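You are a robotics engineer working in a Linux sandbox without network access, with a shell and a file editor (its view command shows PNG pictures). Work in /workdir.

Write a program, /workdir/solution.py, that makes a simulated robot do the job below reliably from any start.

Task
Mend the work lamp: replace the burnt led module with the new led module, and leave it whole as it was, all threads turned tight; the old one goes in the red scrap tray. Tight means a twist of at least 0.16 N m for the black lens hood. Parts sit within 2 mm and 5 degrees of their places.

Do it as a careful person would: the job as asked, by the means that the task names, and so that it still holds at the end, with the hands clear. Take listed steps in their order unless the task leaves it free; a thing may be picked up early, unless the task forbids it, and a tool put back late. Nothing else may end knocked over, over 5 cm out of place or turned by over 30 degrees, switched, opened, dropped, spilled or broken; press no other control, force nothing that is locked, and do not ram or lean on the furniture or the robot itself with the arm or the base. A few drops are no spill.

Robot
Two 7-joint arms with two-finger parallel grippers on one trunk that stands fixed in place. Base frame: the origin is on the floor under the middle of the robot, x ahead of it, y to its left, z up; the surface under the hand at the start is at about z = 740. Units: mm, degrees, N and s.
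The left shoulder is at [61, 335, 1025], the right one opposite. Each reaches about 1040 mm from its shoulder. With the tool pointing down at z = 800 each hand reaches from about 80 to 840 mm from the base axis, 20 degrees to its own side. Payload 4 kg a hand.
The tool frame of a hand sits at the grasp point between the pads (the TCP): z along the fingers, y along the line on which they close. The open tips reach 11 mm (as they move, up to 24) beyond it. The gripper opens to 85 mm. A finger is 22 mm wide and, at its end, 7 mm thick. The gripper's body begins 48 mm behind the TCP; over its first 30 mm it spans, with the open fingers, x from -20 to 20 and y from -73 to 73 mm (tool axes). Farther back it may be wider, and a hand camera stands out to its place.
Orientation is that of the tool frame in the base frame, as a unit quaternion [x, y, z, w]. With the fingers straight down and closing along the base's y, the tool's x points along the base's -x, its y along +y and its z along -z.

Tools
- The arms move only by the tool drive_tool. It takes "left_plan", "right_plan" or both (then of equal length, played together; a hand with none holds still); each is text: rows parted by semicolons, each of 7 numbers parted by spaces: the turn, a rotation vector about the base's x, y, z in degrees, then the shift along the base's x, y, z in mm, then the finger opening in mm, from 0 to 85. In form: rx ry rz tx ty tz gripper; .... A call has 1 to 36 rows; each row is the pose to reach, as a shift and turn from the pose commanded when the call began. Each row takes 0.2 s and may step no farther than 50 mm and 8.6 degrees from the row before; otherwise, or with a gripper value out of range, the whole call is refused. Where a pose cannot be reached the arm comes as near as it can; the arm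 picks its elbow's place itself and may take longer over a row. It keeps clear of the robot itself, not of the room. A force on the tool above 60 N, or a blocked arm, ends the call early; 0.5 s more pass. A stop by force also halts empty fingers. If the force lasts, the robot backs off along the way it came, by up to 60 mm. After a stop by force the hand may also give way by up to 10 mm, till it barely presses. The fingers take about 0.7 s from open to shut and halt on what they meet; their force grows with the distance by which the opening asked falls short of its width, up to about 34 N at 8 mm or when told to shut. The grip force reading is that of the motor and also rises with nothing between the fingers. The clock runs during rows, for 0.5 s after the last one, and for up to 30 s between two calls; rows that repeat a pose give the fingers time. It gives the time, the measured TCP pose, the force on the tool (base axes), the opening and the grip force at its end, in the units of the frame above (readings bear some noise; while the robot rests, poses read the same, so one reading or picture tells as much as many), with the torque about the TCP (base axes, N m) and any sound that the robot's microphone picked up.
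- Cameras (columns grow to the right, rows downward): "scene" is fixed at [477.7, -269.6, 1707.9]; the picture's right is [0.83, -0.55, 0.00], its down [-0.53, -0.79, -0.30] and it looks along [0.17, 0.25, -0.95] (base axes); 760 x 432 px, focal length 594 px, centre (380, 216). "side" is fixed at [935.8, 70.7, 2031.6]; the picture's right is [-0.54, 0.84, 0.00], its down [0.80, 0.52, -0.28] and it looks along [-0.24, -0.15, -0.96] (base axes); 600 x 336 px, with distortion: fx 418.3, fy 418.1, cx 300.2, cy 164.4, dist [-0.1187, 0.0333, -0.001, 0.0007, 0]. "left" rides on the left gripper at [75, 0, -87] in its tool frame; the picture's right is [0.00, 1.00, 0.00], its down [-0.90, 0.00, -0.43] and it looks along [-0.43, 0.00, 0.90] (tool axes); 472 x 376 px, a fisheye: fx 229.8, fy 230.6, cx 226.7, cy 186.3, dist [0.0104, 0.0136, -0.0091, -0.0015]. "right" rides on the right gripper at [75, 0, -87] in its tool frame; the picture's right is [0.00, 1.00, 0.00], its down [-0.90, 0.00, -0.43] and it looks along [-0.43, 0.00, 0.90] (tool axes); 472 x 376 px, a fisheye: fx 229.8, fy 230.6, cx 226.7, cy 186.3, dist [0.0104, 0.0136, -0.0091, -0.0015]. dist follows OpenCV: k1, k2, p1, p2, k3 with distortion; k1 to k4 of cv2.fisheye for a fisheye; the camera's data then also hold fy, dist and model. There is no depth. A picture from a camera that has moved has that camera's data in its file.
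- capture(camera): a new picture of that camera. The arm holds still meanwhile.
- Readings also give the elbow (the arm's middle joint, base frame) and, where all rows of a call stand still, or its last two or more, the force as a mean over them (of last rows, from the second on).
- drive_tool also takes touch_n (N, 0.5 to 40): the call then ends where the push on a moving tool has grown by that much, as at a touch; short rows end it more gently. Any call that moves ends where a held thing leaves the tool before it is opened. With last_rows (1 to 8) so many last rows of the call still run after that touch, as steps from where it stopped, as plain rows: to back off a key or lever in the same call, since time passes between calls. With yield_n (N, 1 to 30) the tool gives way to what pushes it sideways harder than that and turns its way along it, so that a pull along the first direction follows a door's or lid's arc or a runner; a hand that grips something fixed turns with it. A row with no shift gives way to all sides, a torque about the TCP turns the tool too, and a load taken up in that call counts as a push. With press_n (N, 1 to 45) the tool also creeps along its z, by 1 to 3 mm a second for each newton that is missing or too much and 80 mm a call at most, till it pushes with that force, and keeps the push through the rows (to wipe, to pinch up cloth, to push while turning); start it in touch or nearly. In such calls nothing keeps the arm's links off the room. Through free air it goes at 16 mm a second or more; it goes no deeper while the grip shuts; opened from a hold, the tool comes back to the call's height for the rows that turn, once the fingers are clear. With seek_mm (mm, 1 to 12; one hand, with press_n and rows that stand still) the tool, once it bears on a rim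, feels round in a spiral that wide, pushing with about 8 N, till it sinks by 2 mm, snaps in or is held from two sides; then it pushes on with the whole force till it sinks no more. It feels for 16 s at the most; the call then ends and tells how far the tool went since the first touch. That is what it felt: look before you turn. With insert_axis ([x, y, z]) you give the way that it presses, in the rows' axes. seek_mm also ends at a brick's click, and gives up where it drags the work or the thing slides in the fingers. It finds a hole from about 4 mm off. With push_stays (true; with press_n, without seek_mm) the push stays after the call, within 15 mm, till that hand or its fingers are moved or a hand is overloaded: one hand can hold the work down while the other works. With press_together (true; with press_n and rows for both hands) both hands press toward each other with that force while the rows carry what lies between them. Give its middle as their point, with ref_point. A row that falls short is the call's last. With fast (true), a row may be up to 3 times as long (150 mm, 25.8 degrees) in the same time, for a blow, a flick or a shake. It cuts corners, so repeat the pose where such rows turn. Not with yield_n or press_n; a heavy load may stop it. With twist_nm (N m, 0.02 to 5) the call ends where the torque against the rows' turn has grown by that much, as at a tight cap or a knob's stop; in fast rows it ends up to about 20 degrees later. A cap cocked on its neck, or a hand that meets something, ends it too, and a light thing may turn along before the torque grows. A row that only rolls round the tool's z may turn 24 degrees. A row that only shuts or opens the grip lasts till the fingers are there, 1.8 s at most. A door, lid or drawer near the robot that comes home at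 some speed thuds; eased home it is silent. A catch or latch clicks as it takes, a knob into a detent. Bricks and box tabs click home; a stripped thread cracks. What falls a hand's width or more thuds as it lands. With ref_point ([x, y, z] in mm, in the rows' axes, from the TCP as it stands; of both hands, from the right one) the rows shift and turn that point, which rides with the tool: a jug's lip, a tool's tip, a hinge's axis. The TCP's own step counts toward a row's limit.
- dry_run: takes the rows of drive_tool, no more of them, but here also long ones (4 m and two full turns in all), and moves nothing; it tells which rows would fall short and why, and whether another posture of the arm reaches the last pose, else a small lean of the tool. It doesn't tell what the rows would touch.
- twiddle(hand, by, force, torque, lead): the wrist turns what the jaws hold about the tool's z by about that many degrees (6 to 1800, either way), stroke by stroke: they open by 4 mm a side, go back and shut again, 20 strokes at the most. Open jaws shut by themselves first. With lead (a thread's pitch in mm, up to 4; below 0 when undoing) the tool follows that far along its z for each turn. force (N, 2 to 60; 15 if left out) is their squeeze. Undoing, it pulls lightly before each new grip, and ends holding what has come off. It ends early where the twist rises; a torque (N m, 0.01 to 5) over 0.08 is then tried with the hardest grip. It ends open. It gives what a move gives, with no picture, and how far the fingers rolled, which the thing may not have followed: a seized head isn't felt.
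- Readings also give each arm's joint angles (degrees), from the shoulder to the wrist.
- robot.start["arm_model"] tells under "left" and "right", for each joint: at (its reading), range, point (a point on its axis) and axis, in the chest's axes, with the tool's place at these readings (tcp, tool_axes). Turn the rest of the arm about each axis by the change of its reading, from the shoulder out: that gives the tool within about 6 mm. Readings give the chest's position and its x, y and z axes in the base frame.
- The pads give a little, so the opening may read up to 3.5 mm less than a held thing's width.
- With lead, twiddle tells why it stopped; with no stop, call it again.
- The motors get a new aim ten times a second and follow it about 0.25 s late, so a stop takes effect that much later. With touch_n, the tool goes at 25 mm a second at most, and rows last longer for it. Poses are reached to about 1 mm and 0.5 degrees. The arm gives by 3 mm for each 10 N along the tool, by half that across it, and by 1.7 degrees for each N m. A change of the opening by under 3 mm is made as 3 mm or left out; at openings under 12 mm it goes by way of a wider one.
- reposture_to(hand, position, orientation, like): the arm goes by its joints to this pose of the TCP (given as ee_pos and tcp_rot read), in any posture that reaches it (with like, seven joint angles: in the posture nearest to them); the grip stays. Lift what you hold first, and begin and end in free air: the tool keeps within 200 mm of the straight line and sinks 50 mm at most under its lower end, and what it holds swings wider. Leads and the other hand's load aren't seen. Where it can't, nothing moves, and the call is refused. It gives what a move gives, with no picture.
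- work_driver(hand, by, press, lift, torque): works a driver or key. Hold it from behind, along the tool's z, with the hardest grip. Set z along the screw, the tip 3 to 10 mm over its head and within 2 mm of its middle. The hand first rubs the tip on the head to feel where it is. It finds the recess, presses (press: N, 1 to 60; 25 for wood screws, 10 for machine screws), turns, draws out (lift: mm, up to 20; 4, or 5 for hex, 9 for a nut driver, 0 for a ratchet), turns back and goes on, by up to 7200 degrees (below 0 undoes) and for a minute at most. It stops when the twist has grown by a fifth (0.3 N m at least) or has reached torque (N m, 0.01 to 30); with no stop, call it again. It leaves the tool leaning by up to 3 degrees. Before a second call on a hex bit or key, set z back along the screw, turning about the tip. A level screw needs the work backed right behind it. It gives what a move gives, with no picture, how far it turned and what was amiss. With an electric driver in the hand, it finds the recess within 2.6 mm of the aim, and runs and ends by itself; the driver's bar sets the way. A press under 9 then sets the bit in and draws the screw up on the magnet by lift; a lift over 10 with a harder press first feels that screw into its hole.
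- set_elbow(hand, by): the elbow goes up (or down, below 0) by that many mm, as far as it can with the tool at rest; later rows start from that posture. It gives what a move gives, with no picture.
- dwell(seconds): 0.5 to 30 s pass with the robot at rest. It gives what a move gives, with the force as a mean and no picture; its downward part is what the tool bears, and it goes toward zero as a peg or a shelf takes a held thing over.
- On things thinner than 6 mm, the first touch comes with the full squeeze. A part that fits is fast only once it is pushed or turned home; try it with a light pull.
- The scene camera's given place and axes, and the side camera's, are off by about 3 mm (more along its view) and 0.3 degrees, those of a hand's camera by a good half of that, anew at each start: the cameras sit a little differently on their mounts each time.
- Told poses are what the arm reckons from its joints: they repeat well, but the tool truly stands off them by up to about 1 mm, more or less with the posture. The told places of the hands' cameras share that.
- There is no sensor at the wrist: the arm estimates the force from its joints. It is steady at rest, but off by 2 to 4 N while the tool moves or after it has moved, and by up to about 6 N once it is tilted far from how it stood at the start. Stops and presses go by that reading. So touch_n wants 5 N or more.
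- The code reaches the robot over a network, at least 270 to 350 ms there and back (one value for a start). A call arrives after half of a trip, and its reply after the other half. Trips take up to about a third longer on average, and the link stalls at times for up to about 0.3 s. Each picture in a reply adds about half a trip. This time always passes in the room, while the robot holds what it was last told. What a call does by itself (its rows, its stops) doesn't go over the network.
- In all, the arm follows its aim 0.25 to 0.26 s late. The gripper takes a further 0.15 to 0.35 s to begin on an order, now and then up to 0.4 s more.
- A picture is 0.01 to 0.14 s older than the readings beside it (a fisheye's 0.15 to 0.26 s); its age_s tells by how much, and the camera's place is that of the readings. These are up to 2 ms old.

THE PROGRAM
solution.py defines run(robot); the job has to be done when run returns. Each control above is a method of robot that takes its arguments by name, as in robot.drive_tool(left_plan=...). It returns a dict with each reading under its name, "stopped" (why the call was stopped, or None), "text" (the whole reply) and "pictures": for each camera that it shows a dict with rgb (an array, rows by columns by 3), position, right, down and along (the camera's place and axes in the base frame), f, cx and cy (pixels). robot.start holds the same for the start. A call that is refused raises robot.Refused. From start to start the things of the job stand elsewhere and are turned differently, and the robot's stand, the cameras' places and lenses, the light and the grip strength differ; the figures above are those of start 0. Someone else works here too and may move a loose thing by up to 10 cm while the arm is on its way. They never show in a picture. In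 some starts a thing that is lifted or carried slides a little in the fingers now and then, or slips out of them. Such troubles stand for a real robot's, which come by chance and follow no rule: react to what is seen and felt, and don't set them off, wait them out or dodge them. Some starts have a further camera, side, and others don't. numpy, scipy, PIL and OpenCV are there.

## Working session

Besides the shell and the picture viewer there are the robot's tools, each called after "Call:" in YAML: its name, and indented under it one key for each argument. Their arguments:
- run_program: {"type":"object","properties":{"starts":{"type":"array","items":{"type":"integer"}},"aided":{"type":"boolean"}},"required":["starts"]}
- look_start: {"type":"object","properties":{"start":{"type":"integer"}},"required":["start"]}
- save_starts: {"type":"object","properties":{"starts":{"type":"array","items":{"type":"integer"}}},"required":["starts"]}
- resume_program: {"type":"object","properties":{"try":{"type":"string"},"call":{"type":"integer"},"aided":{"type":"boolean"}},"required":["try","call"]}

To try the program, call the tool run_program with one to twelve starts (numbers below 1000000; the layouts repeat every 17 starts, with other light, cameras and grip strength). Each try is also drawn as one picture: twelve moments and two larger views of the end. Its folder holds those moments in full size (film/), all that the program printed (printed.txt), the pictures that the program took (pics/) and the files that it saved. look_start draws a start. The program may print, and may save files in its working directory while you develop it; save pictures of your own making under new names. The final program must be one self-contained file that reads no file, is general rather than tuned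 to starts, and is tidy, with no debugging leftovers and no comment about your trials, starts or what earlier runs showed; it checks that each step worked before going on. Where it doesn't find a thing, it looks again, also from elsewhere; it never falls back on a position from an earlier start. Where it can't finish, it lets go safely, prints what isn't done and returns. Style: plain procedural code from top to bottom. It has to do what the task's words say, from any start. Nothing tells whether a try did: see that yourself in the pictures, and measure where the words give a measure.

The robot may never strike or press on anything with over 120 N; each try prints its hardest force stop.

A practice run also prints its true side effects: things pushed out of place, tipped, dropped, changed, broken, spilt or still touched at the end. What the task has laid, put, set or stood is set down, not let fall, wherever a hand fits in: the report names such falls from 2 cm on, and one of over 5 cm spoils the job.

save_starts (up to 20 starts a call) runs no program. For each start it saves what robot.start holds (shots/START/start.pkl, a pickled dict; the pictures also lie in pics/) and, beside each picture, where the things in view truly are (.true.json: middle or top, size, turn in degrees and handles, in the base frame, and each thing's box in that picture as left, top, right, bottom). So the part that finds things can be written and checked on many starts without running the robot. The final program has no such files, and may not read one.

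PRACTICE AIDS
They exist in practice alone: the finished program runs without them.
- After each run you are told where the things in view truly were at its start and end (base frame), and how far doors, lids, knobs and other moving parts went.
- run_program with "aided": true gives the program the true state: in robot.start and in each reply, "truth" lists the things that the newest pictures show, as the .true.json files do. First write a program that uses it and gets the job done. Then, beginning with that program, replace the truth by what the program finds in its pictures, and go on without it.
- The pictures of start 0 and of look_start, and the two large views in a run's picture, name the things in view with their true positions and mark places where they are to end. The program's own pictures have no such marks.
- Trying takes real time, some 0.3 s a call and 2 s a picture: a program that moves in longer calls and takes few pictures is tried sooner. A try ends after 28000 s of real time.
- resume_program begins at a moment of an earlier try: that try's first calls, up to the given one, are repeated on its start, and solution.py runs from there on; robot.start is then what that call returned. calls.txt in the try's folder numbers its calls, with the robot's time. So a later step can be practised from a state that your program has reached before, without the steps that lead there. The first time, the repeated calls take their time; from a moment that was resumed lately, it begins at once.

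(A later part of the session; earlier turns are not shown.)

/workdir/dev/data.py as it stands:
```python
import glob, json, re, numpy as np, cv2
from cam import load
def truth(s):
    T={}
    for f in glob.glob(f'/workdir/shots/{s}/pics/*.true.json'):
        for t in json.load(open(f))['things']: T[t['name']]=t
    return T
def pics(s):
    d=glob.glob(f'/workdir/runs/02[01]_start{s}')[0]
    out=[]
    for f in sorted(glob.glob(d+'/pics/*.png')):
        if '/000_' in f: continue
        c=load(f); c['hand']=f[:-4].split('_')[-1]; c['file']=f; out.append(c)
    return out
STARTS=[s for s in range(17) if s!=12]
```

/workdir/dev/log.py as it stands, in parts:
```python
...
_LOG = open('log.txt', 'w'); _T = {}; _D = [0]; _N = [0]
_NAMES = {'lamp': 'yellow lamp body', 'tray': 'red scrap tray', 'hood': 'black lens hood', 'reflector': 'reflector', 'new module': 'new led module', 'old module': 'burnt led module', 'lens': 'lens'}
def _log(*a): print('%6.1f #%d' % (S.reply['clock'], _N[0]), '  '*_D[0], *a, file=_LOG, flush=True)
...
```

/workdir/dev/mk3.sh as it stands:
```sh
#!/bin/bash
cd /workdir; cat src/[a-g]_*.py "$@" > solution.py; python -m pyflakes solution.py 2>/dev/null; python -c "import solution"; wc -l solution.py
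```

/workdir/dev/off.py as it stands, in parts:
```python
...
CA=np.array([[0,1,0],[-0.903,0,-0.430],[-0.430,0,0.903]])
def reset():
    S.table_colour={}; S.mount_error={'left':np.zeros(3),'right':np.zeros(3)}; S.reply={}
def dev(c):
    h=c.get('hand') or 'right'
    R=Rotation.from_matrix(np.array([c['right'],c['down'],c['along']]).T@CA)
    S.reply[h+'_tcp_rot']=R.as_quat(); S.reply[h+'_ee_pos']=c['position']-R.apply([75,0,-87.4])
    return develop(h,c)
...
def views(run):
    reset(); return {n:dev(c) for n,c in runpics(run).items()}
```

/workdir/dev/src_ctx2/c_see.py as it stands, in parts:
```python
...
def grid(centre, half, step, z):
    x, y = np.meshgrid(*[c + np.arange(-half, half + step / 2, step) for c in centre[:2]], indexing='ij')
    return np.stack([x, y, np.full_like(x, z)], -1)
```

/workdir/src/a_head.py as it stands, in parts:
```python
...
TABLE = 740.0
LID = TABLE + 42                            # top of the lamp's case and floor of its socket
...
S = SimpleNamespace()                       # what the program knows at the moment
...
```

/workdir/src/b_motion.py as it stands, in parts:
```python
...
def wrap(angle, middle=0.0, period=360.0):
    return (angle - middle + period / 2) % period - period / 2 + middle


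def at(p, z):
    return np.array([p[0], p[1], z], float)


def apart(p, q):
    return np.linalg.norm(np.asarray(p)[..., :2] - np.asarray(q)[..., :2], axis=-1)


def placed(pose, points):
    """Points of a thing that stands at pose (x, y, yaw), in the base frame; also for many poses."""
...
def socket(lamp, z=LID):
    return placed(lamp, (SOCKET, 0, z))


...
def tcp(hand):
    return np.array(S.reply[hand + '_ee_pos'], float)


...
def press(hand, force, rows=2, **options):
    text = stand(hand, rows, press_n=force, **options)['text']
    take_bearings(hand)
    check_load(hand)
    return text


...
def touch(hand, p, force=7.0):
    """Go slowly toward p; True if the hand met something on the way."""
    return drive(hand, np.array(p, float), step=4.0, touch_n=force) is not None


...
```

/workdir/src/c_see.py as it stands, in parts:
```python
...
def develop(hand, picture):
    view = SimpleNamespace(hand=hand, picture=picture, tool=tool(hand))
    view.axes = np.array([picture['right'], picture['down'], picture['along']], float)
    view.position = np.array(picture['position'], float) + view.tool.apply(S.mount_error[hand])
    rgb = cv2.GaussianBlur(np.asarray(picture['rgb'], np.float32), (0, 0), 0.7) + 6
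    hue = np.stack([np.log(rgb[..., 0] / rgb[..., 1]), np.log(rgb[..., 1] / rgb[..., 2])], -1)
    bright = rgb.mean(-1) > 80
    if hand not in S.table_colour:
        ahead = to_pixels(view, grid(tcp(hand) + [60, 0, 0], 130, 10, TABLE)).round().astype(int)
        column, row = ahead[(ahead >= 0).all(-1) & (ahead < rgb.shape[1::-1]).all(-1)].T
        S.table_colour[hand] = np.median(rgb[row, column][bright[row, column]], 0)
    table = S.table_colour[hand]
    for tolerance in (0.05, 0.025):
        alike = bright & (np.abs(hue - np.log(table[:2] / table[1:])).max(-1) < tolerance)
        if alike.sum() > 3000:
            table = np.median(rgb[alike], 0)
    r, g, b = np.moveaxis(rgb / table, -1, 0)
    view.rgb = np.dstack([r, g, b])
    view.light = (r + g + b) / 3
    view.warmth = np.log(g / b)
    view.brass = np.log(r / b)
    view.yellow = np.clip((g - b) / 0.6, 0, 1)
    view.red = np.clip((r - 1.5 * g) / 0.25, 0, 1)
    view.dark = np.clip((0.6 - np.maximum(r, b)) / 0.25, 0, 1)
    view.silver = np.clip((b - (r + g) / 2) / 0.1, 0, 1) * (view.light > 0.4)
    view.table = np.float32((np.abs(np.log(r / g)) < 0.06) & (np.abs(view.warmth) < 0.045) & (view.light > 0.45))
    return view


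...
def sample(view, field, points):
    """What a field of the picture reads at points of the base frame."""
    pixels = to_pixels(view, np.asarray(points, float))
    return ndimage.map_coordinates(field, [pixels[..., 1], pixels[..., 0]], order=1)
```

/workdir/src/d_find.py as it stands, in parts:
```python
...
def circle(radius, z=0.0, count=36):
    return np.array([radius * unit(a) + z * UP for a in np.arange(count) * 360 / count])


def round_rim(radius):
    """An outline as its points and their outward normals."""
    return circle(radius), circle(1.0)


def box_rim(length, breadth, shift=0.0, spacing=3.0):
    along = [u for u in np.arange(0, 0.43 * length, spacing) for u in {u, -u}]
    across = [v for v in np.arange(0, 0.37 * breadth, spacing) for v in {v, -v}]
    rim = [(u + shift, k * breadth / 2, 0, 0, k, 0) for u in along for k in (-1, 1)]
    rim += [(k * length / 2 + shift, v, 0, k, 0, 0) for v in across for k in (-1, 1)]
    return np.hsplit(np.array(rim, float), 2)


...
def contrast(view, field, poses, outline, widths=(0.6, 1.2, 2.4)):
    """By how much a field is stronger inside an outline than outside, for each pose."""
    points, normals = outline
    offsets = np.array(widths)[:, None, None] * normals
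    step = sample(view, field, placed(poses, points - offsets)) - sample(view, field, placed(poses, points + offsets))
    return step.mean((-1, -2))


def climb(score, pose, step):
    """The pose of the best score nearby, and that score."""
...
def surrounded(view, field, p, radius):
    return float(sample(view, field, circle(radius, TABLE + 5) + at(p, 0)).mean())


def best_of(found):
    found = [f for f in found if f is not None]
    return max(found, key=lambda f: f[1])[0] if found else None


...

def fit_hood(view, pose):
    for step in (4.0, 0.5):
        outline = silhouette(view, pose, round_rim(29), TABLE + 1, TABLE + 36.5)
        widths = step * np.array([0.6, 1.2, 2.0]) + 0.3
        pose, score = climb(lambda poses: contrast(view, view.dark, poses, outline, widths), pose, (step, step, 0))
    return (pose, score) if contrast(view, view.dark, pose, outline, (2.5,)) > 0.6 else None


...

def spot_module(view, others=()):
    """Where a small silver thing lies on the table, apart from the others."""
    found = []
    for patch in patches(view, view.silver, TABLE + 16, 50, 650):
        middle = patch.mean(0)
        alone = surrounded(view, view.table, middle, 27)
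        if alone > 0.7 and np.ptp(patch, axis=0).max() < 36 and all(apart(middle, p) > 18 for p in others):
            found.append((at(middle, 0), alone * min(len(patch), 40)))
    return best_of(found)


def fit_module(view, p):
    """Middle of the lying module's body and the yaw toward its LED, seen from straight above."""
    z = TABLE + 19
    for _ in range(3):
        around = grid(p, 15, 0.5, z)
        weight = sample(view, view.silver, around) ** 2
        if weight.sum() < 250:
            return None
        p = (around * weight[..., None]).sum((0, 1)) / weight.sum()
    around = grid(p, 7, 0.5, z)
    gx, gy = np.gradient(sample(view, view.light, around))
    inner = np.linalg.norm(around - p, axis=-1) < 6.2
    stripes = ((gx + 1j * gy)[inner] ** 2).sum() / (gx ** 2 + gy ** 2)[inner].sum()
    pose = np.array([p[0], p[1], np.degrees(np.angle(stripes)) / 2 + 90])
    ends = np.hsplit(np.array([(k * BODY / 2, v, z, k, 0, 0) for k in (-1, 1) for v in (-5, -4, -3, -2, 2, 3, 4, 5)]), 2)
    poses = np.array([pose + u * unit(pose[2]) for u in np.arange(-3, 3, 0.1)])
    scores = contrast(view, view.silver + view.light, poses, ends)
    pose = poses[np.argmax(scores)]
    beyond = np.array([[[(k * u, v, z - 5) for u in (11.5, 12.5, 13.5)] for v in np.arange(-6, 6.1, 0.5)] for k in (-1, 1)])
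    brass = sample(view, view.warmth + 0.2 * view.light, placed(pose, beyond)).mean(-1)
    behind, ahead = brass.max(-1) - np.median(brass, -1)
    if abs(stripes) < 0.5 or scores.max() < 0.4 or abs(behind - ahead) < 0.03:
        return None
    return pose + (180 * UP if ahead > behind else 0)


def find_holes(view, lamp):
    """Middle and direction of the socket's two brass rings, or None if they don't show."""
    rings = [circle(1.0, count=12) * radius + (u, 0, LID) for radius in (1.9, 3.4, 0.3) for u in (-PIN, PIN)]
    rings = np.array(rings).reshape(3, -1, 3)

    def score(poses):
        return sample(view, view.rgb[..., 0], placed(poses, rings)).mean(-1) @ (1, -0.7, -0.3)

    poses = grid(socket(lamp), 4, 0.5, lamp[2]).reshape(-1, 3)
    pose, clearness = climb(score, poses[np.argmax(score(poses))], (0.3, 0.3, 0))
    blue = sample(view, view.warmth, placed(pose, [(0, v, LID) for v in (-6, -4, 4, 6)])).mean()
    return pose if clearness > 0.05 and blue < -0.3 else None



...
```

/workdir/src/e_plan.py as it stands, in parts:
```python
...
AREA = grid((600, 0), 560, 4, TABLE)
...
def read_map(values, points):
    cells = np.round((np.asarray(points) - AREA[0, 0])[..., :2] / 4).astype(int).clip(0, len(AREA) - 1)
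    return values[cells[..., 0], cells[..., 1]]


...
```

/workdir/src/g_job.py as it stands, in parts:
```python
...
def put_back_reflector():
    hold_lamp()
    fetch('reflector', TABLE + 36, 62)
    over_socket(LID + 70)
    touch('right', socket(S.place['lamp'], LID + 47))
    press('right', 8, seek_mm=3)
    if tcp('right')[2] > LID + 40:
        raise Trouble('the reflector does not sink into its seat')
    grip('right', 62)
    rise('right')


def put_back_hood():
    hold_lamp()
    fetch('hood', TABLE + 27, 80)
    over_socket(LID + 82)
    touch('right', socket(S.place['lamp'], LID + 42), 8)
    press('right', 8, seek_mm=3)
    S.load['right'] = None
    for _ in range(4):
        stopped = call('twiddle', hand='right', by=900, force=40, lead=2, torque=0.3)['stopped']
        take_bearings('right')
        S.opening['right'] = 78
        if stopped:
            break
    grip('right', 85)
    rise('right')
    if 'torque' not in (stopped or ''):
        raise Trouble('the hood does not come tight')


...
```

View /workdir/dev/m.png

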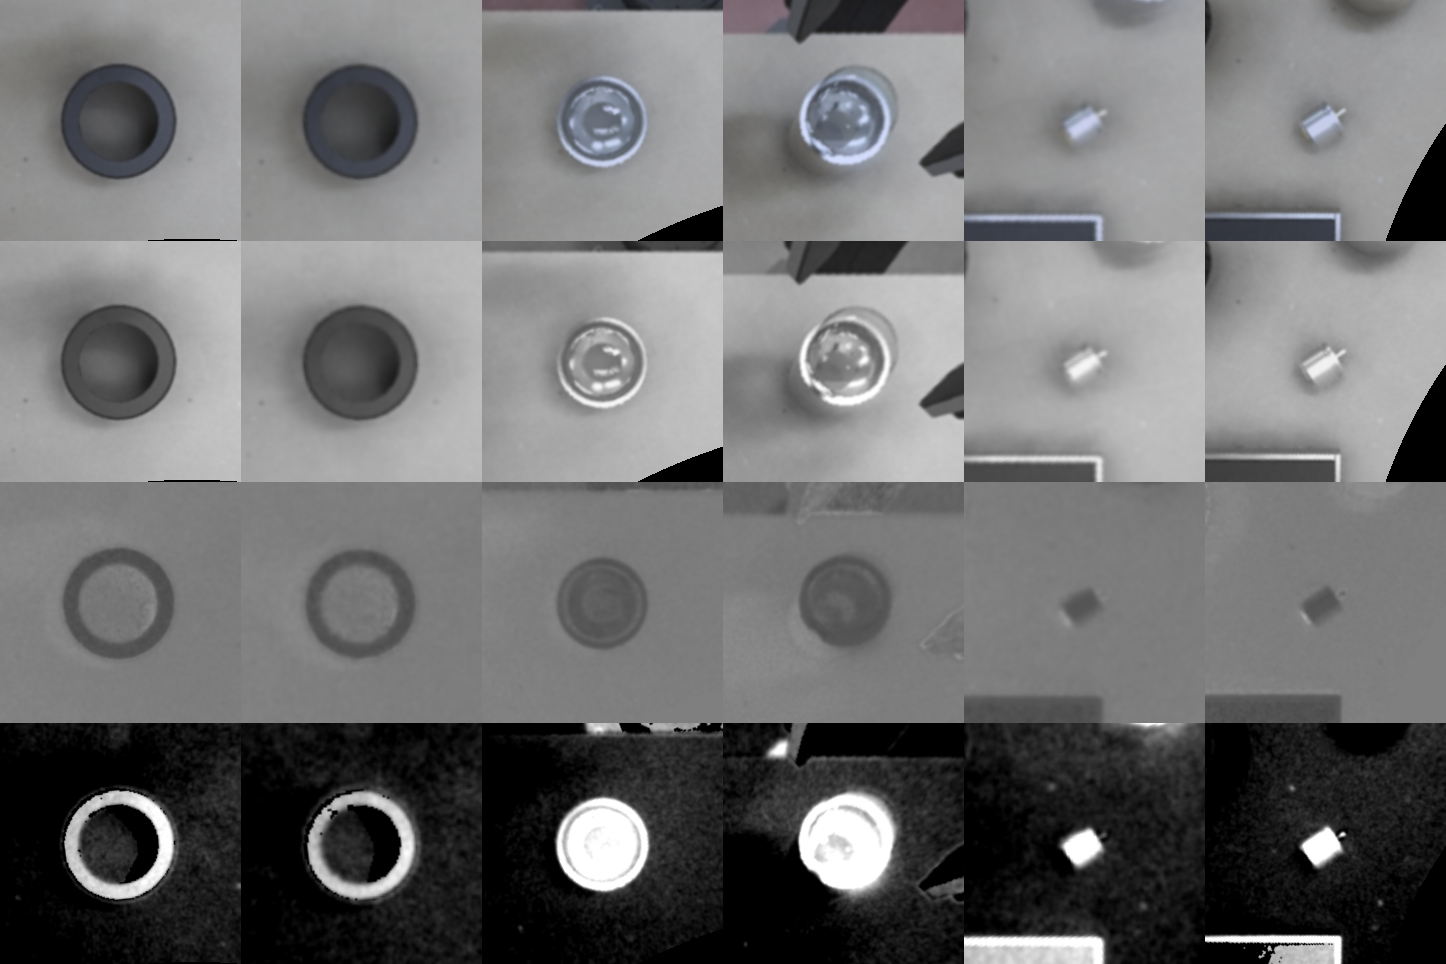

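```bash
cd /workdir; python - <<'E'
s=open('/workdir/src/d_find.py').read()
a=s.index('def fit_hood'); b=s.index('def spot_module')
s=s[:a]+'''def find_round(view, field, z, radius, profile):
    """Middle of a round thing's top; the profile weighs what the field reads at some radii."""
    spots = grid(view.position, min(400, 1.6 * (view.position[2] - z)), 2, z)
    kernel = np.zeros((41, 41))
    for r, weight in profile:
        np.add.at(kernel, tuple(np.round(circle(r, count=90)[:, :2] / 2 + 20).astype(int).T), weight / 90)
    match = cv2.filter2D(sample(view, field, spots), -1, kernel)
    found = []
    for spot in spots[(match > 0.5) & (match == ndimage.maximum_filter(match, 15))]:
        if surrounded(view, view.table, spot, radius + 25) > 0.4:
            top = circle(radius, z), circle(1.0)
            found.append(climb(lambda poses: contrast(view, field, poses, top), at(spot, 0), (1, 1, 0)))
    return best_of(found)


def find_hood(view):
    return find_round(view, view.black, TABLE + 37, 27.5, ((16, -0.4), (22, 0.5), (25.5, 0.5), (32, -0.6)))


def find_reflector(view):
    """Its wall mirrors the table, so only its mouth and the lens stand out."""
    return find_round(view, view.silver, TABLE + 32, 22, ((10, 0.5), (19, 0.5), (26, -0.5), (31, -0.5)))


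'''+s[b:]
s=s.replace('''def round_rim(radius):
    """An outline as its points and their outward normals."""
    return circle(radius), circle(1.0)


def box_rim(length, breadth, shift=0.0, spacing=3.0):
''','''def box_rim(length, breadth, shift=0.0, spacing=3.0):
    """An outline as its points and their outward normals."""
''')
open('/workdir/src/d_find.py','w').write(s)
s=open('/workdir/src/c_see.py').read()
s=s.replace("    view.dark = np.clip((0.6 - np.maximum(r, b)) / 0.25, 0, 1)\n","    view.black = np.clip(-view.warmth / 0.1, 0, 1) * np.clip((0.95 - view.light) / 0.2, 0, 1)\n")
open('/workdir/src/c_see.py','w').write(s)
E
cd dev; cat > p8.py <<'E'
from off import *
src=open('/workdir/src/d_find.py').read()
src=src[src.index('def fit_module'):src.index('def find_holes')].replace("    if abs(stripes) <","    S.dbg=np.array([abs(stripes), scores.max(), behind, ahead])\n    if abs(stripes) <")
exec(src)
V=views('022_start12')
for n,v in V.items():
    h,r,m=find_hood(v),find_reflector(v),spot_module(v); S.dbg=None
    fm=fit_module(v,m) if m is not None and apart(m,v.position)<20 else None
    print(n,v.hand,v.position.round(),'H',h,'R',r,'M',m,fm,S.dbg)
for s in STARTS:
    reset()
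    for c in pics(s):
        v=dev(c); h,r,m=find_hood(v),find_reflector(v),spot_module(v)
        if h is not None or r is not None: print('FALSE',s,c['file'][-14:],h,r)
        if m is not None and apart(m,v.position)<30 and v.position[2]<930: S.dbg=None; print(s,fit_module(v,m),S.dbg,truth(s)['new led module']['centre'],truth(s)['new led module']['yaw'])
E
python p8.py
```

```text
3 right [ 429. -475. 1097.] H None R [ 654.96 -612.4     0.  ] M [ 481.07 -206.61    0.  ] None None
5 left [ 429.  325. 1097.] H None R None M None None None
7 left [ 580.   54. 1098.] H None R [656.42  73.38   0.  ] M None None None
10 right [ 580. -216. 1097.] H None R [ 699.67 -157.18    0.  ] M [ 482.17 -207.38    0.  ] None None
13 right [502.  -3. 937.] H None R [649.64  66.7    0.  ] M None None None
18 right [501.  -4. 937.] H None R [646.71  65.8    0.  ] M None None None
22 right [500.  -4. 937.] H None R None M [ 483.49 -211.82    0.  ] None None
27 left [503.  84. 923.] H None R [ 692.47 -148.9     0.  ] M [ 485.95 -210.19    0.  ] None None
32 right [502.  -4. 938.] H None R [430.64 143.3    0.  ] M [ 483.28 -211.36    0.  ] None None
75 left [626. 235. 937.] H None R None M None None None
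80 left [540. 198. 882.] H None R [651.52  81.51   0.  ] M None None None
89 right [ 482. -207.  902.] H [ 423.65 -297.07    0.  ] R [ 400.43 -175.85    0.  ] M [ 481.8  -206.48    0.  ] None [0.95 1.12 0.02 0.02]
92 right [ 482. -208. 1013.] H [ 424.77 -295.14    0.  ] R [504.8 -20.3   0. ] M [ 482.02 -205.9     0.  ] [ 481.94 -205.85  303.51] [0.96 1.02 0.02 0.05]
95 right [ 482. -207.  902.] H [ 423.77 -296.9     0.  ] R [ 400.37 -175.77    0.  ] M [ 481.36 -206.54    0.  ] None [0.95 1.14 0.01 0.04]
99 right [ 481. -207.  902.] H [ 423.44 -297.27    0.  ] R [ 400.38 -176.08    0.  ] M [ 481.59 -206.98    0.  ] [ 481.4  -207.27  304.48] [0.93 1.19 0.01 0.05]
103 right [ 524. -270.  880.] H [ 421.98 -297.3     0.  ] R None M [ 479.28 -205.5     0.  ] None None
115 left [424. 172. 903.] H None R None M [423.37 171.69   0.  ] [423.41 171.71  53.63] [0.93 1.11 0.23 0.01]
120 left [424. 172. 902.] H None R None M [421.95 170.61   0.  ] [421.55 170.88  54.03] [0.94 1.17 0.23 0.03]
124 left [421. 170. 902.] H None R [337.8  373.43   0.  ] M [422.36 172.43   0.  ] [422.56 172.21  54.26] [0.96 1.18 0.26 0.01]
128 left [371.  99. 879.] H None R None M [425.84 174.67   0.  ] None None
154 left [540.  67. 845.] H None R None M None None None
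158 left [540.  67. 845.] H None R None M None None None
160 left [540.  67. 845.] H None R None M None None None
162 left [540.  67. 845.] H None R None M None None None
169 right [503.  -3. 937.] H None R None M None None None
174 left [505.  86. 923.] H None R [ 694.15 -150.92    0.  ] M None None None
179 right [503.  -1. 937.] H None R [431.9 146.6   0. ] M None None None
183 right [504. -34. 930.] H None R [506.34 -34.96   0.  ] M None None None
199 right [ 400. -177.  937.] H [ 424.03 -296.64    0.  ] R [ 400.88 -176.39    0.  ] M None None None
203 right [ 455. -230.  907.] H [ 423.85 -297.82    0.  ] R [ 399.73 -176.92    0.  ] M None None None
217 right [ 425. -297.  937.] H [ 424.46 -297.      0.  ] R [ 331.8  -264.53    0.  ] M None None None
220 right [ 424. -297. 1013.] H [ 424.65 -296.61    0.  ] R None M None None None
225 right [ 581. -216. 1098.] H [ 426.4  -297.49    0.  ] R [681.27 -28.3    0.  ] M None None None
228 right [ 426. -300.  938.] H [ 424.38 -296.75    0.  ] R [ 331.56 -265.91    0.  ] M None None None
232 right [ 425. -300.  938.] H [ 424.28 -296.75    0.  ] R [ 331.12 -265.81    0.  ] M None None None
236 right [ 426. -299.  938.] H [ 424.26 -296.87    0.  ] R None M None None None
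240 right [505.   0. 937.] H None R None M None None None
246 left [506.  90. 923.] H None R [ 693.89 -149.81    0.  ] M None None None
251 right [506.   2. 938.] H None R [432.29 149.27   0.  ] M None None None
255 right [ 426. -300.  938.] H [ 424.35 -296.89    0.  ] R [ 337.25 -263.17    0.  ] M None None None
258 right [ 425. -300. 1013.] H [ 424.63 -296.39    0.  ] R None M None None None
263 right [ 581. -216. 1098.] H [ 425.95 -297.43    0.  ] R [681.23 -27.77   0.  ] M None None None
266 right [ 424. -300.  938.] H [ 424.36 -297.06    0.  ] R [ 334.8  -260.81    0.  ] M None None None
270 right [ 424. -299.  938.] H [ 424.36 -297.12    0.  ] R [ 336.61 -262.84    0.  ] M None None None
274 right [ 425. -300.  938.] H [ 424.47 -297.1     0.  ] R [ 335.   -261.23    0.  ] M None None None
278 right [507.   3. 938.] H None R None M None None None
283 left [507.  90. 922.] H [506.74 -65.81   0.  ] R [ 695.36 -152.38    0.  ] M None None None
288 right [507.   1. 937.] H None R [434.09 151.26   0.  ] M None None None
292 right [ 424. -300.  938.] H [ 424.34 -297.09    0.  ] R [ 329.9  -266.15    0.  ] M None None None
295 right [ 424. -300. 1013.] H [ 424.6  -296.45    0.  ] R None M None None None
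300 right [ 581. -215. 1097.] H [ 426.42 -297.79    0.  ] R [681.11 -28.89   0.  ] M None None None
303 right [ 425. -301.  938.] H [ 424.19 -297.04    0.  ] R [ 330.59 -266.79    0.  ] M None None None
307 right [ 425. -300.  938.] H [ 424.33 -297.19    0.  ] R [ 330.8  -266.41    0.  ] M None None None
311 right [ 425. -301.  938.] H [ 424.3 -297.     0. ] R [ 334.11 -264.44    0.  ] M None None None
315 right [508.   3. 937.] H None R None M None None None
320 left [508.  90. 922.] H [507.33 -64.73   0.  ] R [ 694.39 -150.95    0.  ] M None None None
325 right [507.   2. 938.] H None R [432.77 150.63   0.  ] M None None None
329 right [ 425. -300.  938.] H [ 424.46 -297.15    0.  ] R [ 331.62 -266.87    0.  ] M None None None
332 right [ 426. -301. 1013.] H [ 424.44 -296.52    0.  ] R None M None None None
337 right [ 580. -215. 1097.] H [ 426.26 -298.06    0.  ] R [681.76 -30.06   0.  ] M None None None
340 right [ 425. -301.  938.] H [ 424.44 -297.06    0.  ] R [ 334.94 -264.93    0.  ] M None None None
344 right [ 425. -301.  937.] H [ 424.47 -297.03    0.  ] R [ 331.63 -270.53    0.  ] M None None None
348 right [ 425. -301.  938.] H [ 424.36 -296.86    0.  ] R [ 331.15 -266.8     0.  ] M None None None
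FALSE 0 s/007_left.png None [899.12  79.33   0.  ]
FALSE 0 /011_right.png None [ 900.97 -294.43    0.  ]
FALSE 0 /016_right.png None [ 901.82 -202.23    0.  ]
FALSE 0 /019_right.png None [ 899.09 -173.84    0.  ]
FALSE 0 /022_right.png None [895.29  63.48   0.  ]
FALSE 0 /030_right.png None [ 634.   -278.74    0.  ]
0 [ 586.14 -144.84  203.28] [0.95 1.16 0.   0.13] [588.0, -144.0, 750.0] -157.0
FALSE 0 s/037_left.png None [ 643.69 -261.68    0.  ]
0 [ 585.21 -144.86  203.25] [0.96 1.09 0.01 0.2 ] [588.0, -144.0, 750.0] -157.0
FALSE 1 s/002_left.png None [236.   246.34   0.  ]
FALSE 1 /005_right.png None [ 648.09 -385.57    0.  ]
FALSE 1 s/007_left.png None [716.14   1.48   0.  ]
FALSE 1 /011_right.png [ 568.49 -204.5     0.  ] [ 574.08 -210.62    0.  ]
FALSE 1 /016_right.png None [ 564.77 -195.89    0.  ]
FALSE 1 /019_right.png None [ 683.89 -150.29    0.  ]
FALSE 1 /021_right.png None [709.3  -10.06   0.  ]
1 [299.29 -94.17  73.75] [0.94 1.16 0.11 0.02] [299.0, -96.0, 750.0] 73.0
FALSE 1 s/037_left.png None [ 575.28 -193.95    0.  ]
FALSE 1 s/039_left.png None [ 672.73 -227.68    0.  ]
FALSE 1 s/042_left.png None [ 680.58 -150.55    0.  ]
1 [301.33 -94.2   71.66] [0.96 1.03 0.17 0.  ] [299.0, -96.0, 750.0] 73.0
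FALSE 2 /006_right.png None [ 699.71 -532.3     0.  ]
FALSE 2 s/009_left.png None [382.15 -17.64   0.  ]
FALSE 2 /013_right.png None [ 752.84 -161.01    0.  ]
FALSE 2 /020_right.png None [ 724.55 -153.11    0.  ]
FALSE 2 /024_right.png None [ 743.98 -158.86    0.  ]
FALSE 2 /032_right.png None [ 744.77 -249.32    0.  ]
FALSE 2 /035_right.png None [ 747.33 -245.3     0.  ]
2 [ 660.48 -285.78  206.7 ] [0.94 1.19 0.02 0.29] [663.0, -284.0, 750.0] -154.0
FALSE 2 s/042_left.png None [ 720.32 -152.34    0.  ]
FALSE 2 s/045_left.png None [ 744.96 -161.4     0.  ]
FALSE 3 /005_right.png None [ 738.71 -645.37    0.  ]
FALSE 3 s/007_left.png None [822.91 -88.15   0.  ]
FALSE 3 /014_right.png None [ 685.48 -192.74    0.  ]
FALSE 3 /019_right.png None [673.72 -98.91   0.  ]
FALSE 3 /022_right.png None [680.72 -94.6    0.  ]
3 [ 417.54 -358.22  148.29] [0.97 1.07 0.24 0.02] [421.0, -361.0, 750.0] 148.0
FALSE 3 s/040_left.png None [ 673.99 -100.76    0.  ]
FALSE 3 s/043_left.png None [684.48 -96.83   0.  ]
FALSE 3 s/045_left.png None [806.23 -84.3    0.  ]
FALSE 4 /006_right.png None [ 783.76 -393.12    0.  ]
FALSE 4 s/009_left.png None [806.5   -5.89   0.  ]
FALSE 4 /013_right.png None [ 798.52 -243.89    0.  ]
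FALSE 4 /018_right.png None [ 788.74 -182.04    0.  ]
FALSE 4 /021_right.png None [ 790.17 -228.98    0.  ]
FALSE 4 /023_right.png None [ 783.55 -245.75    0.  ]
FALSE 4 /029_right.png None [819.07  -5.43   0.  ]
4 [684.37  49.64 204.1 ] [0.88 1.26 0.01 0.25] [686.0, 50.0, 750.0] -156.0
FALSE 4 s/039_left.png None [799.9  -24.56   0.  ]
FALSE 4 s/041_left.png None [ 791.21 -234.5     0.  ]
FALSE 4 s/044_left.png None [792.45 -12.15   0.  ]
FALSE 4 s/050_left.png None [814.89 -10.7    0.  ]
4 [685.27  49.91 202.32] [0.95 1.12 0.02 0.24] [686.0, 50.0, 750.0] -156.0
FALSE 5 /006_right.png None [ 748.61 -378.25    0.  ]
FALSE 5 s/009_left.png [640.77  68.21   0.  ] [773.74   5.67   0.  ]
FALSE 5 /013_right.png None [ 764.94 -227.06    0.  ]
5 [ 552.48 -128.75  167.37] [0.94 1.2  0.24 0.01] [555.0, -129.0, 750.0] 168.0
FALSE 5 s/028_left.png None [772.69   5.18   0.  ]
FALSE 5 s/033_left.png None [778.15   9.78   0.  ]
FALSE 5 s/038_left.png None [766.05 -17.81   0.  ]
FALSE 5 s/041_left.png None [ 508.79 -207.16    0.  ]
5 [ 552.98 -132.25  165.77] [0.94 1.14 0.23 0.01] [555.0, -129.0, 750.0] 168.0
FALSE 6 s/010_left.png None [811.83 -31.16   0.  ]
FALSE 6 /014_right.png None [811.66 -49.38   0.  ]
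FALSE 6 /018_right.png None [813.6  -45.08   0.  ]
FALSE 6 /020_right.png None [810.7  -40.38   0.  ]
FALSE 6 s/027_left.png None [ 835.49 -231.78    0.  ]
FALSE 6 s/031_left.png None [811.93 -45.06   0.  ]
FALSE 6 s/034_left.png None [809.91 -37.67   0.  ]
FALSE 7 /005_right.png None [ 723.28 -473.68    0.  ]
FALSE 7 s/007_left.png None [776.75 -83.5    0.  ]
FALSE 7 /011_right.png None [ 777.63 -101.52    0.  ]
FALSE 7 /017_right.png None [459.41 -91.16   0.  ]
FALSE 7 /019_right.png None [330.65 250.61   0.  ]
FALSE 7 /022_right.png None [ 735.45 -165.82    0.  ]
FALSE 7 /027_right.png None [ 769.72 -178.87    0.  ]
FALSE 7 /030_right.png None [ 763.49 -213.8     0.  ]
7 [ 659.85 -334.08  329.21] [0.97 1.06 0.02 0.14] [659.0, -335.0, 750.0] -30.0
FALSE 7 s/040_left.png None [340.7 245.3   0. ]
FALSE 7 s/042_left.png None [ 736.55 -158.63    0.  ]
FALSE 8 s/007_left.png None [831.87 -25.16   0.  ]
FALSE 8 /011_right.png [ 551.22 -149.72    0.  ] [825.5  -40.47   0.  ]
FALSE 8 /017_right.png None [ 602.15 -259.74    0.  ]
FALSE 8 /022_right.png None [819.42 -48.19   0.  ]
FALSE 8 /027_right.png None [837.3  -38.67   0.  ]
FALSE 8 s/036_left.png None [ 604.83 -262.95    0.  ]
FALSE 8 s/041_left.png None [816.52 -44.58   0.  ]
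FALSE 9 s/009_left.png None [829.48  90.74   0.  ]
FALSE 9 /013_right.png None [ 863.91 -280.14    0.  ]
FALSE 9 /018_right.png None [818.    82.79   0.  ]
FALSE 9 s/032_left.png None [823.32  85.26   0.  ]
FALSE 9 s/043_left.png None [844.66 -54.62   0.  ]
FALSE 9 s/047_left.png None [831.99  84.21   0.  ]
9 [724.13  21.27  31.35] [0.95 1.13 0.12 0.01] [723.0, 22.0, 750.0] 34.0
FALSE 10 s/009_left.png None [838.26 -35.11   0.  ]
FALSE 10 /013_right.png None [ 609.83 -313.07    0.  ]
FALSE 10 /018_right.png None [ 825.24 -163.83    0.  ]
FALSE 10 /023_right.png None [830.24 -33.24   0.  ]
10 [ 443.24 -206.74  245.52] [0.97 1.24 0.01 0.29] [443.0, -204.0, 750.0] -113.0
FALSE 10 s/041_left.png None [ 602.56 -289.39    0.  ]
FALSE 10 s/043_left.png None [831.03 -35.05   0.  ]
10 [ 441.89 -205.01  244.03] [0.97 1.09 0.01 0.16] [443.0, -204.0, 750.0] -113.0
FALSE 11 s/010_left.png [661.83  62.69   0.  ] [658.83  60.62   0.  ]
FALSE 11 /014_right.png None [ 791.81 -178.22    0.  ]
FALSE 11 s/021_left.png None [785.32  50.71   0.  ]
FALSE 11 s/025_left.png None [ 577.76 -169.36    0.  ]
FALSE 11 s/027_left.png None [796.39  68.34   0.  ]
11 [623.61 199.14  58.3 ] [0.96 0.97 0.2  0.01] [622.0, 196.0, 750.0] 57.0
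FALSE 13 s/009_left.png None [860.98  87.21   0.  ]
FALSE 13 /013_right.png None [ 826.71 -135.57    0.  ]
13 [581.86  28.56 323.3 ] [0.96 1.08 0.05 0.23] [581.0, 30.0, 750.0] -37.0
13 [581.43  28.24 324.3 ] [0.97 1.11 0.02 0.18] [581.0, 30.0, 750.0] -37.0
FALSE 14 s/009_left.png None [383.18 -15.57   0.  ]
FALSE 14 /013_right.png [ 621.67 -179.12    0.  ] [ 616.99 -177.      0.  ]
FALSE 14 /018_right.png None [ 741.35 -128.02    0.  ]
FALSE 14 /023_right.png None [ 745.75 -113.32    0.  ]
FALSE 14 /032_right.png None [ 738.81 -148.41    0.  ]
14 [ 661.24 -303.39  152.96] [0.75 1.23 0.26 0.01] [663.0, -304.0, 750.0] 154.0
FALSE 15 /006_right.png None [ 685.04 -513.59    0.  ]
FALSE 15 /013_right.png [519.42 -35.31   0.  ] [ 760.61 -146.97    0.  ]
FALSE 15 /018_right.png None [ 736.44 -138.32    0.  ]
15 [ 629.69 -341.32  175.74] [0.96 1.28 0.24 0.02] [631.0, -341.0, 750.0] 177.0
FALSE 15 s/038_left.png None [ 743.79 -141.86    0.  ]
FALSE 16 s/002_left.png None [663.89 240.67   0.  ]
FALSE 16 s/009_left.png [587.47  50.73   0.  ] [599.88  47.07   0.  ]
FALSE 16 /013_right.png None [698.06   3.79   0.  ]
FALSE 16 /018_right.png None [596.32  62.04   0.  ]
FALSE 16 /023_right.png None [664.2  211.43   0.  ]
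16 [500.14 -65.02 130.09] [0.97 1.11 0.2  0.01] [501.0, -67.0, 750.0] 130.0
FALSE 16 s/039_left.png None [595.72  60.45   0.  ]
FALSE 16 s/044_left.png None [664.75 211.86   0.  ]
FALSE 16 s/049_left.png None [ 696.66 -139.52    0.  ]
FALSE 16 s/052_left.png None [662.36  14.42   0.  ]
16 [499.87 -66.74 131.5 ] [0.94 1.15 0.18 0.01] [501.0, -67.0, 750.0] 130.0
```

```bash
cd /workdir; python - <<'E'
s=open('/workdir/src/d_find.py').read()
s=s.replace('''    for spot in spots[(match > 0.5) & (match == ndimage.maximum_filter(match, 15))]:
        if surrounded(view, view.table, spot, radius + 25) > 0.4:
            top = circle(radius, z), circle(1.0)
            found.append(climb(lambda poses: contrast(view, field, poses, top), at(spot, 0), (1, 1, 0)))
''','''    for spot in spots[(match > 0.6) & (match == ndimage.maximum_filter(match, 15))]:
        top = circle(radius, z), circle(1.0)
        pose, score = climb(lambda poses: contrast(view, field, poses, top), at(spot, 0), (1, 1, 0))
        on_lamp = sample(view, view.yellow, placed(pose, circle(radius + 20, z))).mean() > 0.06
        if surrounded(view, view.table, pose, radius + 30) > 0.5 and not on_lamp and (
                sample(view, field, placed(pose, circle(radius + 10, z))) > 0.5).mean() < 0.2:
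            found.append((pose, score))
''')
s=s.replace('''    beyond = np.array([[[(k * u, v, z - 5) for u in (11.5, 12.5, 13.5)] for v in np.arange(-6, 6.1, 0.5)] for k in (-1, 1)])
    brass = sample(view, view.warmth + 0.2 * view.light, placed(pose, beyond)).mean(-1)
    behind, ahead = brass.max(-1) - np.median(brass, -1)
''','''    beyond = placed(pose, [[[(k * u, v, z - 5) for u in (12, 13, 14)] for v in np.arange(-8, 8.1, 0.5)] for k in (-1, 1)])
    lines = np.array([sample(view, field, beyond).mean(-1) for field in (view.brass, view.light / 2)])
    behind, ahead = np.linalg.norm(lines[..., 4:-4] - (lines[..., 8:] + lines[..., :-8]) / 2, axis=0).max(-1)
''')
open('/workdir/src/d_find.py','w').write(s)
E
cd dev; cat > p8.py <<'E'
from off import *
src=open('/workdir/src/d_find.py').read()
src=src[src.index('def fit_module'):src.index('def find_holes')].replace("    if abs(stripes) <","    S.dbg=np.array([abs(stripes), scores.max(), behind, ahead])\n    if abs(stripes) <")
exec(src)
V=views('022_start12'); out=[]
for n,v in V.items():
    h,r,m=find_hood(v),find_reflector(v),spot_module(v); S.dbg=None
    if m is not None and apart(m,v.position)<20: fit_module(v,m); out.append(S.dbg[2:])
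    if h is not None and apart(h,(424,-296))>3: print('H',n,h)
    if r is not None: print('R',n,r)
for s in STARTS:
    reset()
    for c in pics(s):
        v=dev(c); h,r,m=find_hood(v),find_reflector(v),spot_module(v)
        if h is not None or r is not None: print('FALSE',s,c['file'][-14:],h,r)
        if m is not None and apart(m,v.position)<30 and v.position[2]<930:
            f=fit_module(v,m); out.append(S.dbg[2:]); assert abs(wrap(f[2]-truth(s)['new led module']['yaw']))<5
print(np.sort(out,1).T)
E
python p8.py
```

```text
R 89 [ 400.43 -175.85    0.  ]
R 92 [ 398.33 -174.73    0.  ]
R 95 [ 400.37 -175.77    0.  ]
R 99 [ 400.38 -176.08    0.  ]
R 199 [ 400.88 -176.39    0.  ]
R 203 [ 399.73 -176.92    0.  ]
H 300 [ 426.42 -297.79    0.  ]
H 337 [ 426.26 -298.06    0.  ]
FALSE 3 s/007_left.png None [822.91 -88.15   0.  ]
FALSE 4 /029_right.png None [819.07  -5.43   0.  ]
FALSE 4 s/050_left.png None [814.89 -10.7    0.  ]
FALSE 7 s/007_left.png None [776.75 -83.5    0.  ]
FALSE 8 /027_right.png None [837.3  -38.67   0.  ]
FALSE 9 s/043_left.png None [ 669.   -199.02    0.  ]
FALSE 11 s/025_left.png None [796.33  54.45   0.  ]
FALSE 15 /018_right.png None [ 736.44 -138.32    0.  ]
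FALSE 15 s/038_left.png None [ 743.79 -141.86    0.  ]
[[0.02 0.01 0.01 0.03 0.01 0.01 0.01 0.01 0.01 0.02 0.01 0.01 0.01 0.01 0.01 0.02 0.02 0.01 0.01 0.01 0.01 0.01 0.02 0.01 0.01 0.01 0.02 0.01]
 [0.2  0.11 0.19 0.2  0.22 0.21 0.23 0.16 0.15 0.16 0.15 0.22 0.19 0.25 0.18 0.21 0.21 0.18 0.17 0.23 0.2  0.15 0.21 0.16 0.27 0.23 0.16 0.11]]
```

```bash
cd /workdir; python - <<'E'
s=open('/workdir/src/d_find.py').read()
s=s.replace("for spot in spots[(match > 0.6) & (match == ndimage.maximum_filter(match, 15))]:","for spot in spots[(match > 0.6) & (match == ndimage.maximum_filter(match, 15)) & read_map(S.bare, spots)]:")
s=s.replace("abs(behind - ahead) < 0.03","abs(behind - ahead) < 0.05")
open('/workdir/src/d_find.py','w').write(s)
s=open('/workdir/src/g_job.py').read()
s=s.replace('''    touch('right', socket(S.place['lamp'], LID + 47))
    press('right', 8, seek_mm=3)
''','''    touch('right', socket(S.place['lamp'], LID + 30))
    if tcp('right')[2] > LID + 38:
        press('right', 8, seek_mm=3)
''')
s=s.replace('''    touch('right', socket(S.place['lamp'], LID + 42), 8)
    press('right', 8, seek_mm=3)
''','''    touch('right', socket(S.place['lamp'], LID + 25))
    if tcp('right')[2] > LID + 33.5:
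        press('right', 8, seek_mm=3)
''')
open('/workdir/src/g_job.py','w').write(s)
s=open('/workdir/dev/off.py').read()
s=s.replace("def reset():\n","def reset():\n    S.bare=np.ones(AREA.shape[:2],bool)\n")
open('/workdir/dev/off.py','w').write(s)
E
dev/mk3.sh dev/log.py
```

```text
1108 solution.py
```

Call:
run_program:
  starts: [0,1,2,3,4,5]
  aided: true

```text
start 0: the program ran to its end; ended at 26 s after 16 calls; force stops 0; side effects: none; picture: runs/023_start0/film.png
truly, at the start (base frame, mm): yellow lamp body middle [729.0, -153.0, 765.0], turned -62.0 degrees; reflector middle [745.0, -183.0, 797.0], turned -62.0 degrees; lens middle [745.0, -183.0, 818.0], turned -62.0 degrees; new led module middle [588.0, -144.0, 750.0], turned -157.0 degrees; black lens hood middle [745.0, -183.0, 801.0], turned -62.0 degrees; burnt led module middle [745.0, -183.0, 788.0], turned -62.0 degrees; scrap tray top [598.0, 127.0, 744.0], turned -103.0 degrees; red scrap tray middle [598.0, 127.0, 754.0], turned -103.0 degrees
truly, at the end (base frame, mm): yellow lamp body middle [729.0, -153.0, 765.0], turned -62.0 degrees; reflector middle [745.0, -183.0, 797.0], turned -62.0 degrees; lens middle [745.0, -183.0, 818.0], turned -62.0 degrees; new led module middle [588.0, -144.0, 750.0], turned -157.0 degrees; black lens hood middle [745.0, -183.0, 801.0], turned -62.0 degrees; burnt led module middle [745.0, -183.0, 788.0], turned -62.0 degrees; scrap tray top [598.0, 127.0, 744.0], turned -103.0 degrees; work lamp leaflet middle [1001.0, -110.0, 873.0], turned -90.0 degrees; red scrap tray middle [598.0, 127.0, 754.0], turned -103.0 degrees
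Stopped: row 1 steps farther than a row can; nothing moved.
Not done: take off hood, take off reflector, pull old module, scrap old module, plug in new module, put back reflector, put back hood, put back lamp.

start 1: the program crashed; ended at 449 s after 170 calls; force stops 0; side effects: hl body is still touched; hl module is still touched; picture: runs/023_start1/film.png
truly, at the start (base frame, mm): yellow lamp body middle [560.0, -172.0, 765.0], turned -69.0 degrees; reflector middle [572.0, -204.0, 797.0], turned -69.0 degrees; lens middle [572.0, -204.0, 818.0], turned -69.0 degrees; new led module middle [299.0, -96.0, 750.0], turned 73.0 degrees; black lens hood middle [572.0, -204.0, 801.0], turned -69.0 degrees; burnt led module middle [572.0, -204.0, 788.0], turned -69.0 degrees; scrap tray top [390.0, 67.0, 744.0], turned -54.0 degrees; red scrap tray middle [390.0, 67.0, 754.0], turned -54.0 degrees; work lamp leaflet middle [774.0, -204.0, 873.0], turned -101.0 degrees
truly, at the end (base frame, mm): yellow lamp body middle [562.0, -168.0, 765.0], turned -69.0 degrees; reflector middle [340.0, -343.0, 755.0], turned -68.0 degrees; lens middle [340.0, -343.0, 776.0], turned -67.0 degrees; new led module middle [575.0, -200.0, 794.0], turned 108.0 degrees; black lens hood middle [388.0, -224.0, 758.0], turned 22.0 degrees; burnt led module middle [403.0, 65.0, 754.0], turned 85.0 degrees; scrap tray top [390.0, 67.0, 744.0], turned -54.0 degrees; work lamp leaflet middle [774.0, -204.0, 873.0], turned -101.0 degrees; red scrap tray middle [390.0, 67.0, 754.0], turned -54.0 degrees
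the pins do not enter the socket; trying again
Traceback (most recent call last):
  File "solution.py", line 1107, in run
    _run(_Robot(robot))
    ~~~~^^^^^^^^^^^^^^^
  File "solution.py", line 1048, in run
    persist(steps[0])
    ~~~~~~~^^^^^^^^^^
  File "solution.py", line 718, in persist
    return step(*arguments)
  File "solution.py", line 1088, in g
    r = f(*a, **k)
  File "solution.py", line 970, in plug_in_new_module
    take_new_module()
    ~~~~~~~~~~~~~~~^^
  File "solution.py", line 1088, in g
    r = f(*a, **k)
  File "solution.py", line 935, in take_new_module
    examine(nearer_hand(S.place['new module']), 'new module')
                        ~~~~~~~^^^^^^^^^^^^^^
KeyError: 'new module'

start 2: the program ran to its end; ended at 735 s after 267 calls; force stops 0; side effects: none; picture: runs/023_start2/film.png
truly, at the start (base frame, mm): yellow lamp body middle [510.0, -70.0, 765.0], turned -174.0 degrees; reflector middle [476.0, -73.0, 797.0], turned -174.0 degrees; lens middle [476.0, -73.0, 818.0], turned -174.0 degrees; new led module middle [663.0, -284.0, 750.0], turned -154.0 degrees; black lens hood middle [476.0, -73.0, 801.0], turned -174.0 degrees; burnt led module middle [476.0, -73.0, 788.0], turned -174.0 degrees; scrap tray top [697.0, 29.0, 744.0], turned -124.0 degrees; red scrap tray middle [697.0, 29.0, 754.0], turned -124.0 degrees; work lamp leaflet middle [821.0, -357.0, 873.0], turned -96.0 degrees
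truly, at the end (base frame, mm): yellow lamp body middle [511.0, -71.0, 765.0], turned -173.0 degrees; reflector middle [477.0, -74.0, 797.0], turned -155.0 degrees; lens middle [478.0, -75.0, 818.0], turned -153.0 degrees; new led module middle [478.0, -74.0, 788.0], turned -173.0 degrees; black lens hood middle [478.0, -74.0, 801.0], turned -51.0 degrees; scrap tray top [697.0, 29.0, 744.0], turned -124.0 degrees; work lamp leaflet middle [821.0, -357.0, 873.0], turned -96.0 degrees
The lamp is mended.

start 3: the program ran to its end; ended at 370 s after 137 calls; force stops 0; side effects: none; picture: runs/023_start3/film.png
truly, at the start (base frame, mm): yellow lamp body middle [555.0, -85.0, 765.0], turned -113.0 degrees; reflector middle [542.0, -117.0, 797.0], turned -113.0 degrees; lens middle [542.0, -117.0, 818.0], turned -113.0 degrees; new led module middle [421.0, -361.0, 750.0], turned 148.0 degrees; black lens hood middle [542.0, -117.0, 801.0], turned -113.0 degrees; burnt led module middle [542.0, -117.0, 788.0], turned -113.0 degrees; scrap tray top [448.0, 121.0, 744.0], turned -94.0 degrees; red scrap tray middle [448.0, 121.0, 754.0], turned -94.0 degrees; work lamp leaflet middle [766.0, -286.0, 873.0], turned -91.0 degrees
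truly, at the end (base frame, mm): yellow lamp body middle [556.0, -85.0, 765.0], turned -112.0 degrees; reflector middle [388.0, -236.0, 755.0], turned -113.0 degrees; lens middle [388.0, -236.0, 776.0], turned -112.0 degrees; new led module middle [458.0, -4.0, 753.0], turned 135.0 degrees; black lens hood middle [400.0, -116.0, 758.0], turned -22.0 degrees; burnt led module middle [461.0, 122.0, 754.0], turned -85.0 degrees; scrap tray top [449.0, 121.0, 744.0], turned -94.0 degrees; red scrap tray middle [449.0, 121.0, 754.0], turned -94.0 degrees; work lamp leaflet middle [766.0, -286.0, 873.0], turned -91.0 degrees
truly, parts that move: light switch rocker turns from -7 (shut) to 7 (open) degrees: 7 at the start, 7 to 7 on the way, 7 at the end
the new module slipped out of the right hand; trying again
Stopped: row 1 steps farther than a row can; nothing moved.
Not done: plug in new module, put back reflector, put back hood, put back lamp.

start 4: the program crashed; ended at 478 s after 199 calls; force stops 0; side effects: hl body is still touched; hl module is still touched; picture: runs/023_start4/film.png
truly, at the start (base frame, mm): yellow lamp body middle [604.0, -98.0, 765.0], turned -74.0 degrees; reflector middle [613.0, -130.0, 797.0], turned -74.0 degrees; lens middle [613.0, -130.0, 818.0], turned -74.0 degrees; new led module middle [686.0, 50.0, 750.0], turned -156.0 degrees; black lens hood middle [613.0, -130.0, 801.0], turned -74.0 degrees; burnt led module middle [613.0, -130.0, 788.0], turned -74.0 degrees; scrap tray top [670.0, 302.0, 744.0], turned -119.0 degrees; red scrap tray middle [670.0, 302.0, 754.0], turned -119.0 degrees
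truly, at the end (base frame, mm): yellow lamp body middle [600.0, -60.0, 765.0], turned -73.0 degrees; reflector middle [483.0, -296.0, 755.0], turned -65.0 degrees; lens middle [483.0, -296.0, 776.0], turned -64.0 degrees; new led module middle [609.0, -94.0, 794.0], turned 118.0 degrees; black lens hood middle [496.0, -176.0, 758.0], turned 8.0 degrees; burnt led module middle [679.0, 309.0, 754.0], turned -57.0 degrees; scrap tray top [670.0, 302.0, 744.0], turned -119.0 degrees; work lamp leaflet middle [893.0, -204.0, 873.0], turned -92.0 degrees; red scrap tray middle [670.0, 302.0, 754.0], turned -119.0 degrees
the reflector slipped out of the right hand; trying again
the pins do not enter the socket; trying again
Traceback (most recent call last):
  File "solution.py", line 1107, in run
    _run(_Robot(robot))
    ~~~~^^^^^^^^^^^^^^^
  File "solution.py", line 1048, in run
    persist(steps[0])
    ~~~~~~~^^^^^^^^^^
  File "solution.py", line 718, in persist
    return step(*arguments)
  File "solution.py", line 1088, in g
    r = f(*a, **k)
  File "solution.py", line 970, in plug_in_new_module
    take_new_module()
    ~~~~~~~~~~~~~~~^^
  File "solution.py", line 1088, in g
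    r = f(*a, **k)
  File "solution.py", line 935, in take_new_module
    examine(nearer_hand(S.place['new module']), 'new module')
                        ~~~~~~~^^^^^^^^^^^^^^
KeyError: 'new module'

start 5: the program crashed; ended at 548 s after 228 calls; force stops 0; side effects: hl body is still touched; hl reflector is still touched; hl lens is still touched; picture: runs/023_start5/film.png
truly, at the start (base frame, mm): yellow lamp body middle [652.0, 99.0, 765.0], turned -118.0 degrees; reflector middle [636.0, 69.0, 797.0], turned -118.0 degrees; lens middle [636.0, 69.0, 818.0], turned -118.0 degrees; new led module middle [555.0, -129.0, 750.0], turned 168.0 degrees; black lens hood middle [636.0, 69.0, 801.0], turned -118.0 degrees; burnt led module middle [636.0, 69.0, 788.0], turned -118.0 degrees; scrap tray top [596.0, 261.0, 744.0], turned -93.0 degrees; red scrap tray middle [596.0, 261.0, 754.0], turned -93.0 degrees
truly, at the end (base frame, mm): yellow lamp body middle [641.0, 64.0, 765.0], turned -108.0 degrees; reflector middle [632.0, 30.0, 802.0], turned -124.0 degrees; lens middle [633.0, 29.0, 824.0], turned -124.0 degrees; new led module middle [630.0, 31.0, 789.0], turned 72.0 degrees; black lens hood middle [497.0, 29.0, 758.0], turned -48.0 degrees; burnt led module middle [602.0, 274.0, 754.0], turned -62.0 degrees; scrap tray top [596.0, 261.0, 744.0], turned -93.0 degrees; red scrap tray middle [596.0, 261.0, 754.0], turned -93.0 degrees; work lamp leaflet middle [856.0, -189.0, 873.0], turned -93.0 degrees; returns carton middle [865.0, 420.0, 795.0], turned -84.0 degrees
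the reflector does not sink into its seat; trying again
Traceback (most recent call last):
  File "solution.py", line 1107, in run
    _run(_Robot(robot))
    ~~~~^^^^^^^^^^^^^^^
  File "solution.py", line 1048, in run
    persist(steps[0])
    ~~~~~~~^^^^^^^^^^
  File "solution.py", line 718, in persist
    return step(*arguments)
  File "solution.py", line 1088, in g
    r = f(*a, **k)
  File "solution.py", line 997, in put_back_reflector
    fetch('reflector', TABLE + 36, 62)
    ~~~~~^^^^^^^^^^^^^^^^^^^^^^^^^^^^^
  File "solution.py", line 1088, in g
    r = f(*a, **k)
  File "solution.py", line 836, in fetch
    examine('right', name)
    ~~~~~~~^^^^^^^^^^^^^^^
  File "solution.py", line 1088, in g
    r = f(*a, **k)
  File "solution.py", line 658, in examine
    view = hover(hand, S.place[name], height, **where)
                       ~~~~~~~^^^^^^
KeyError: 'reflector'
```

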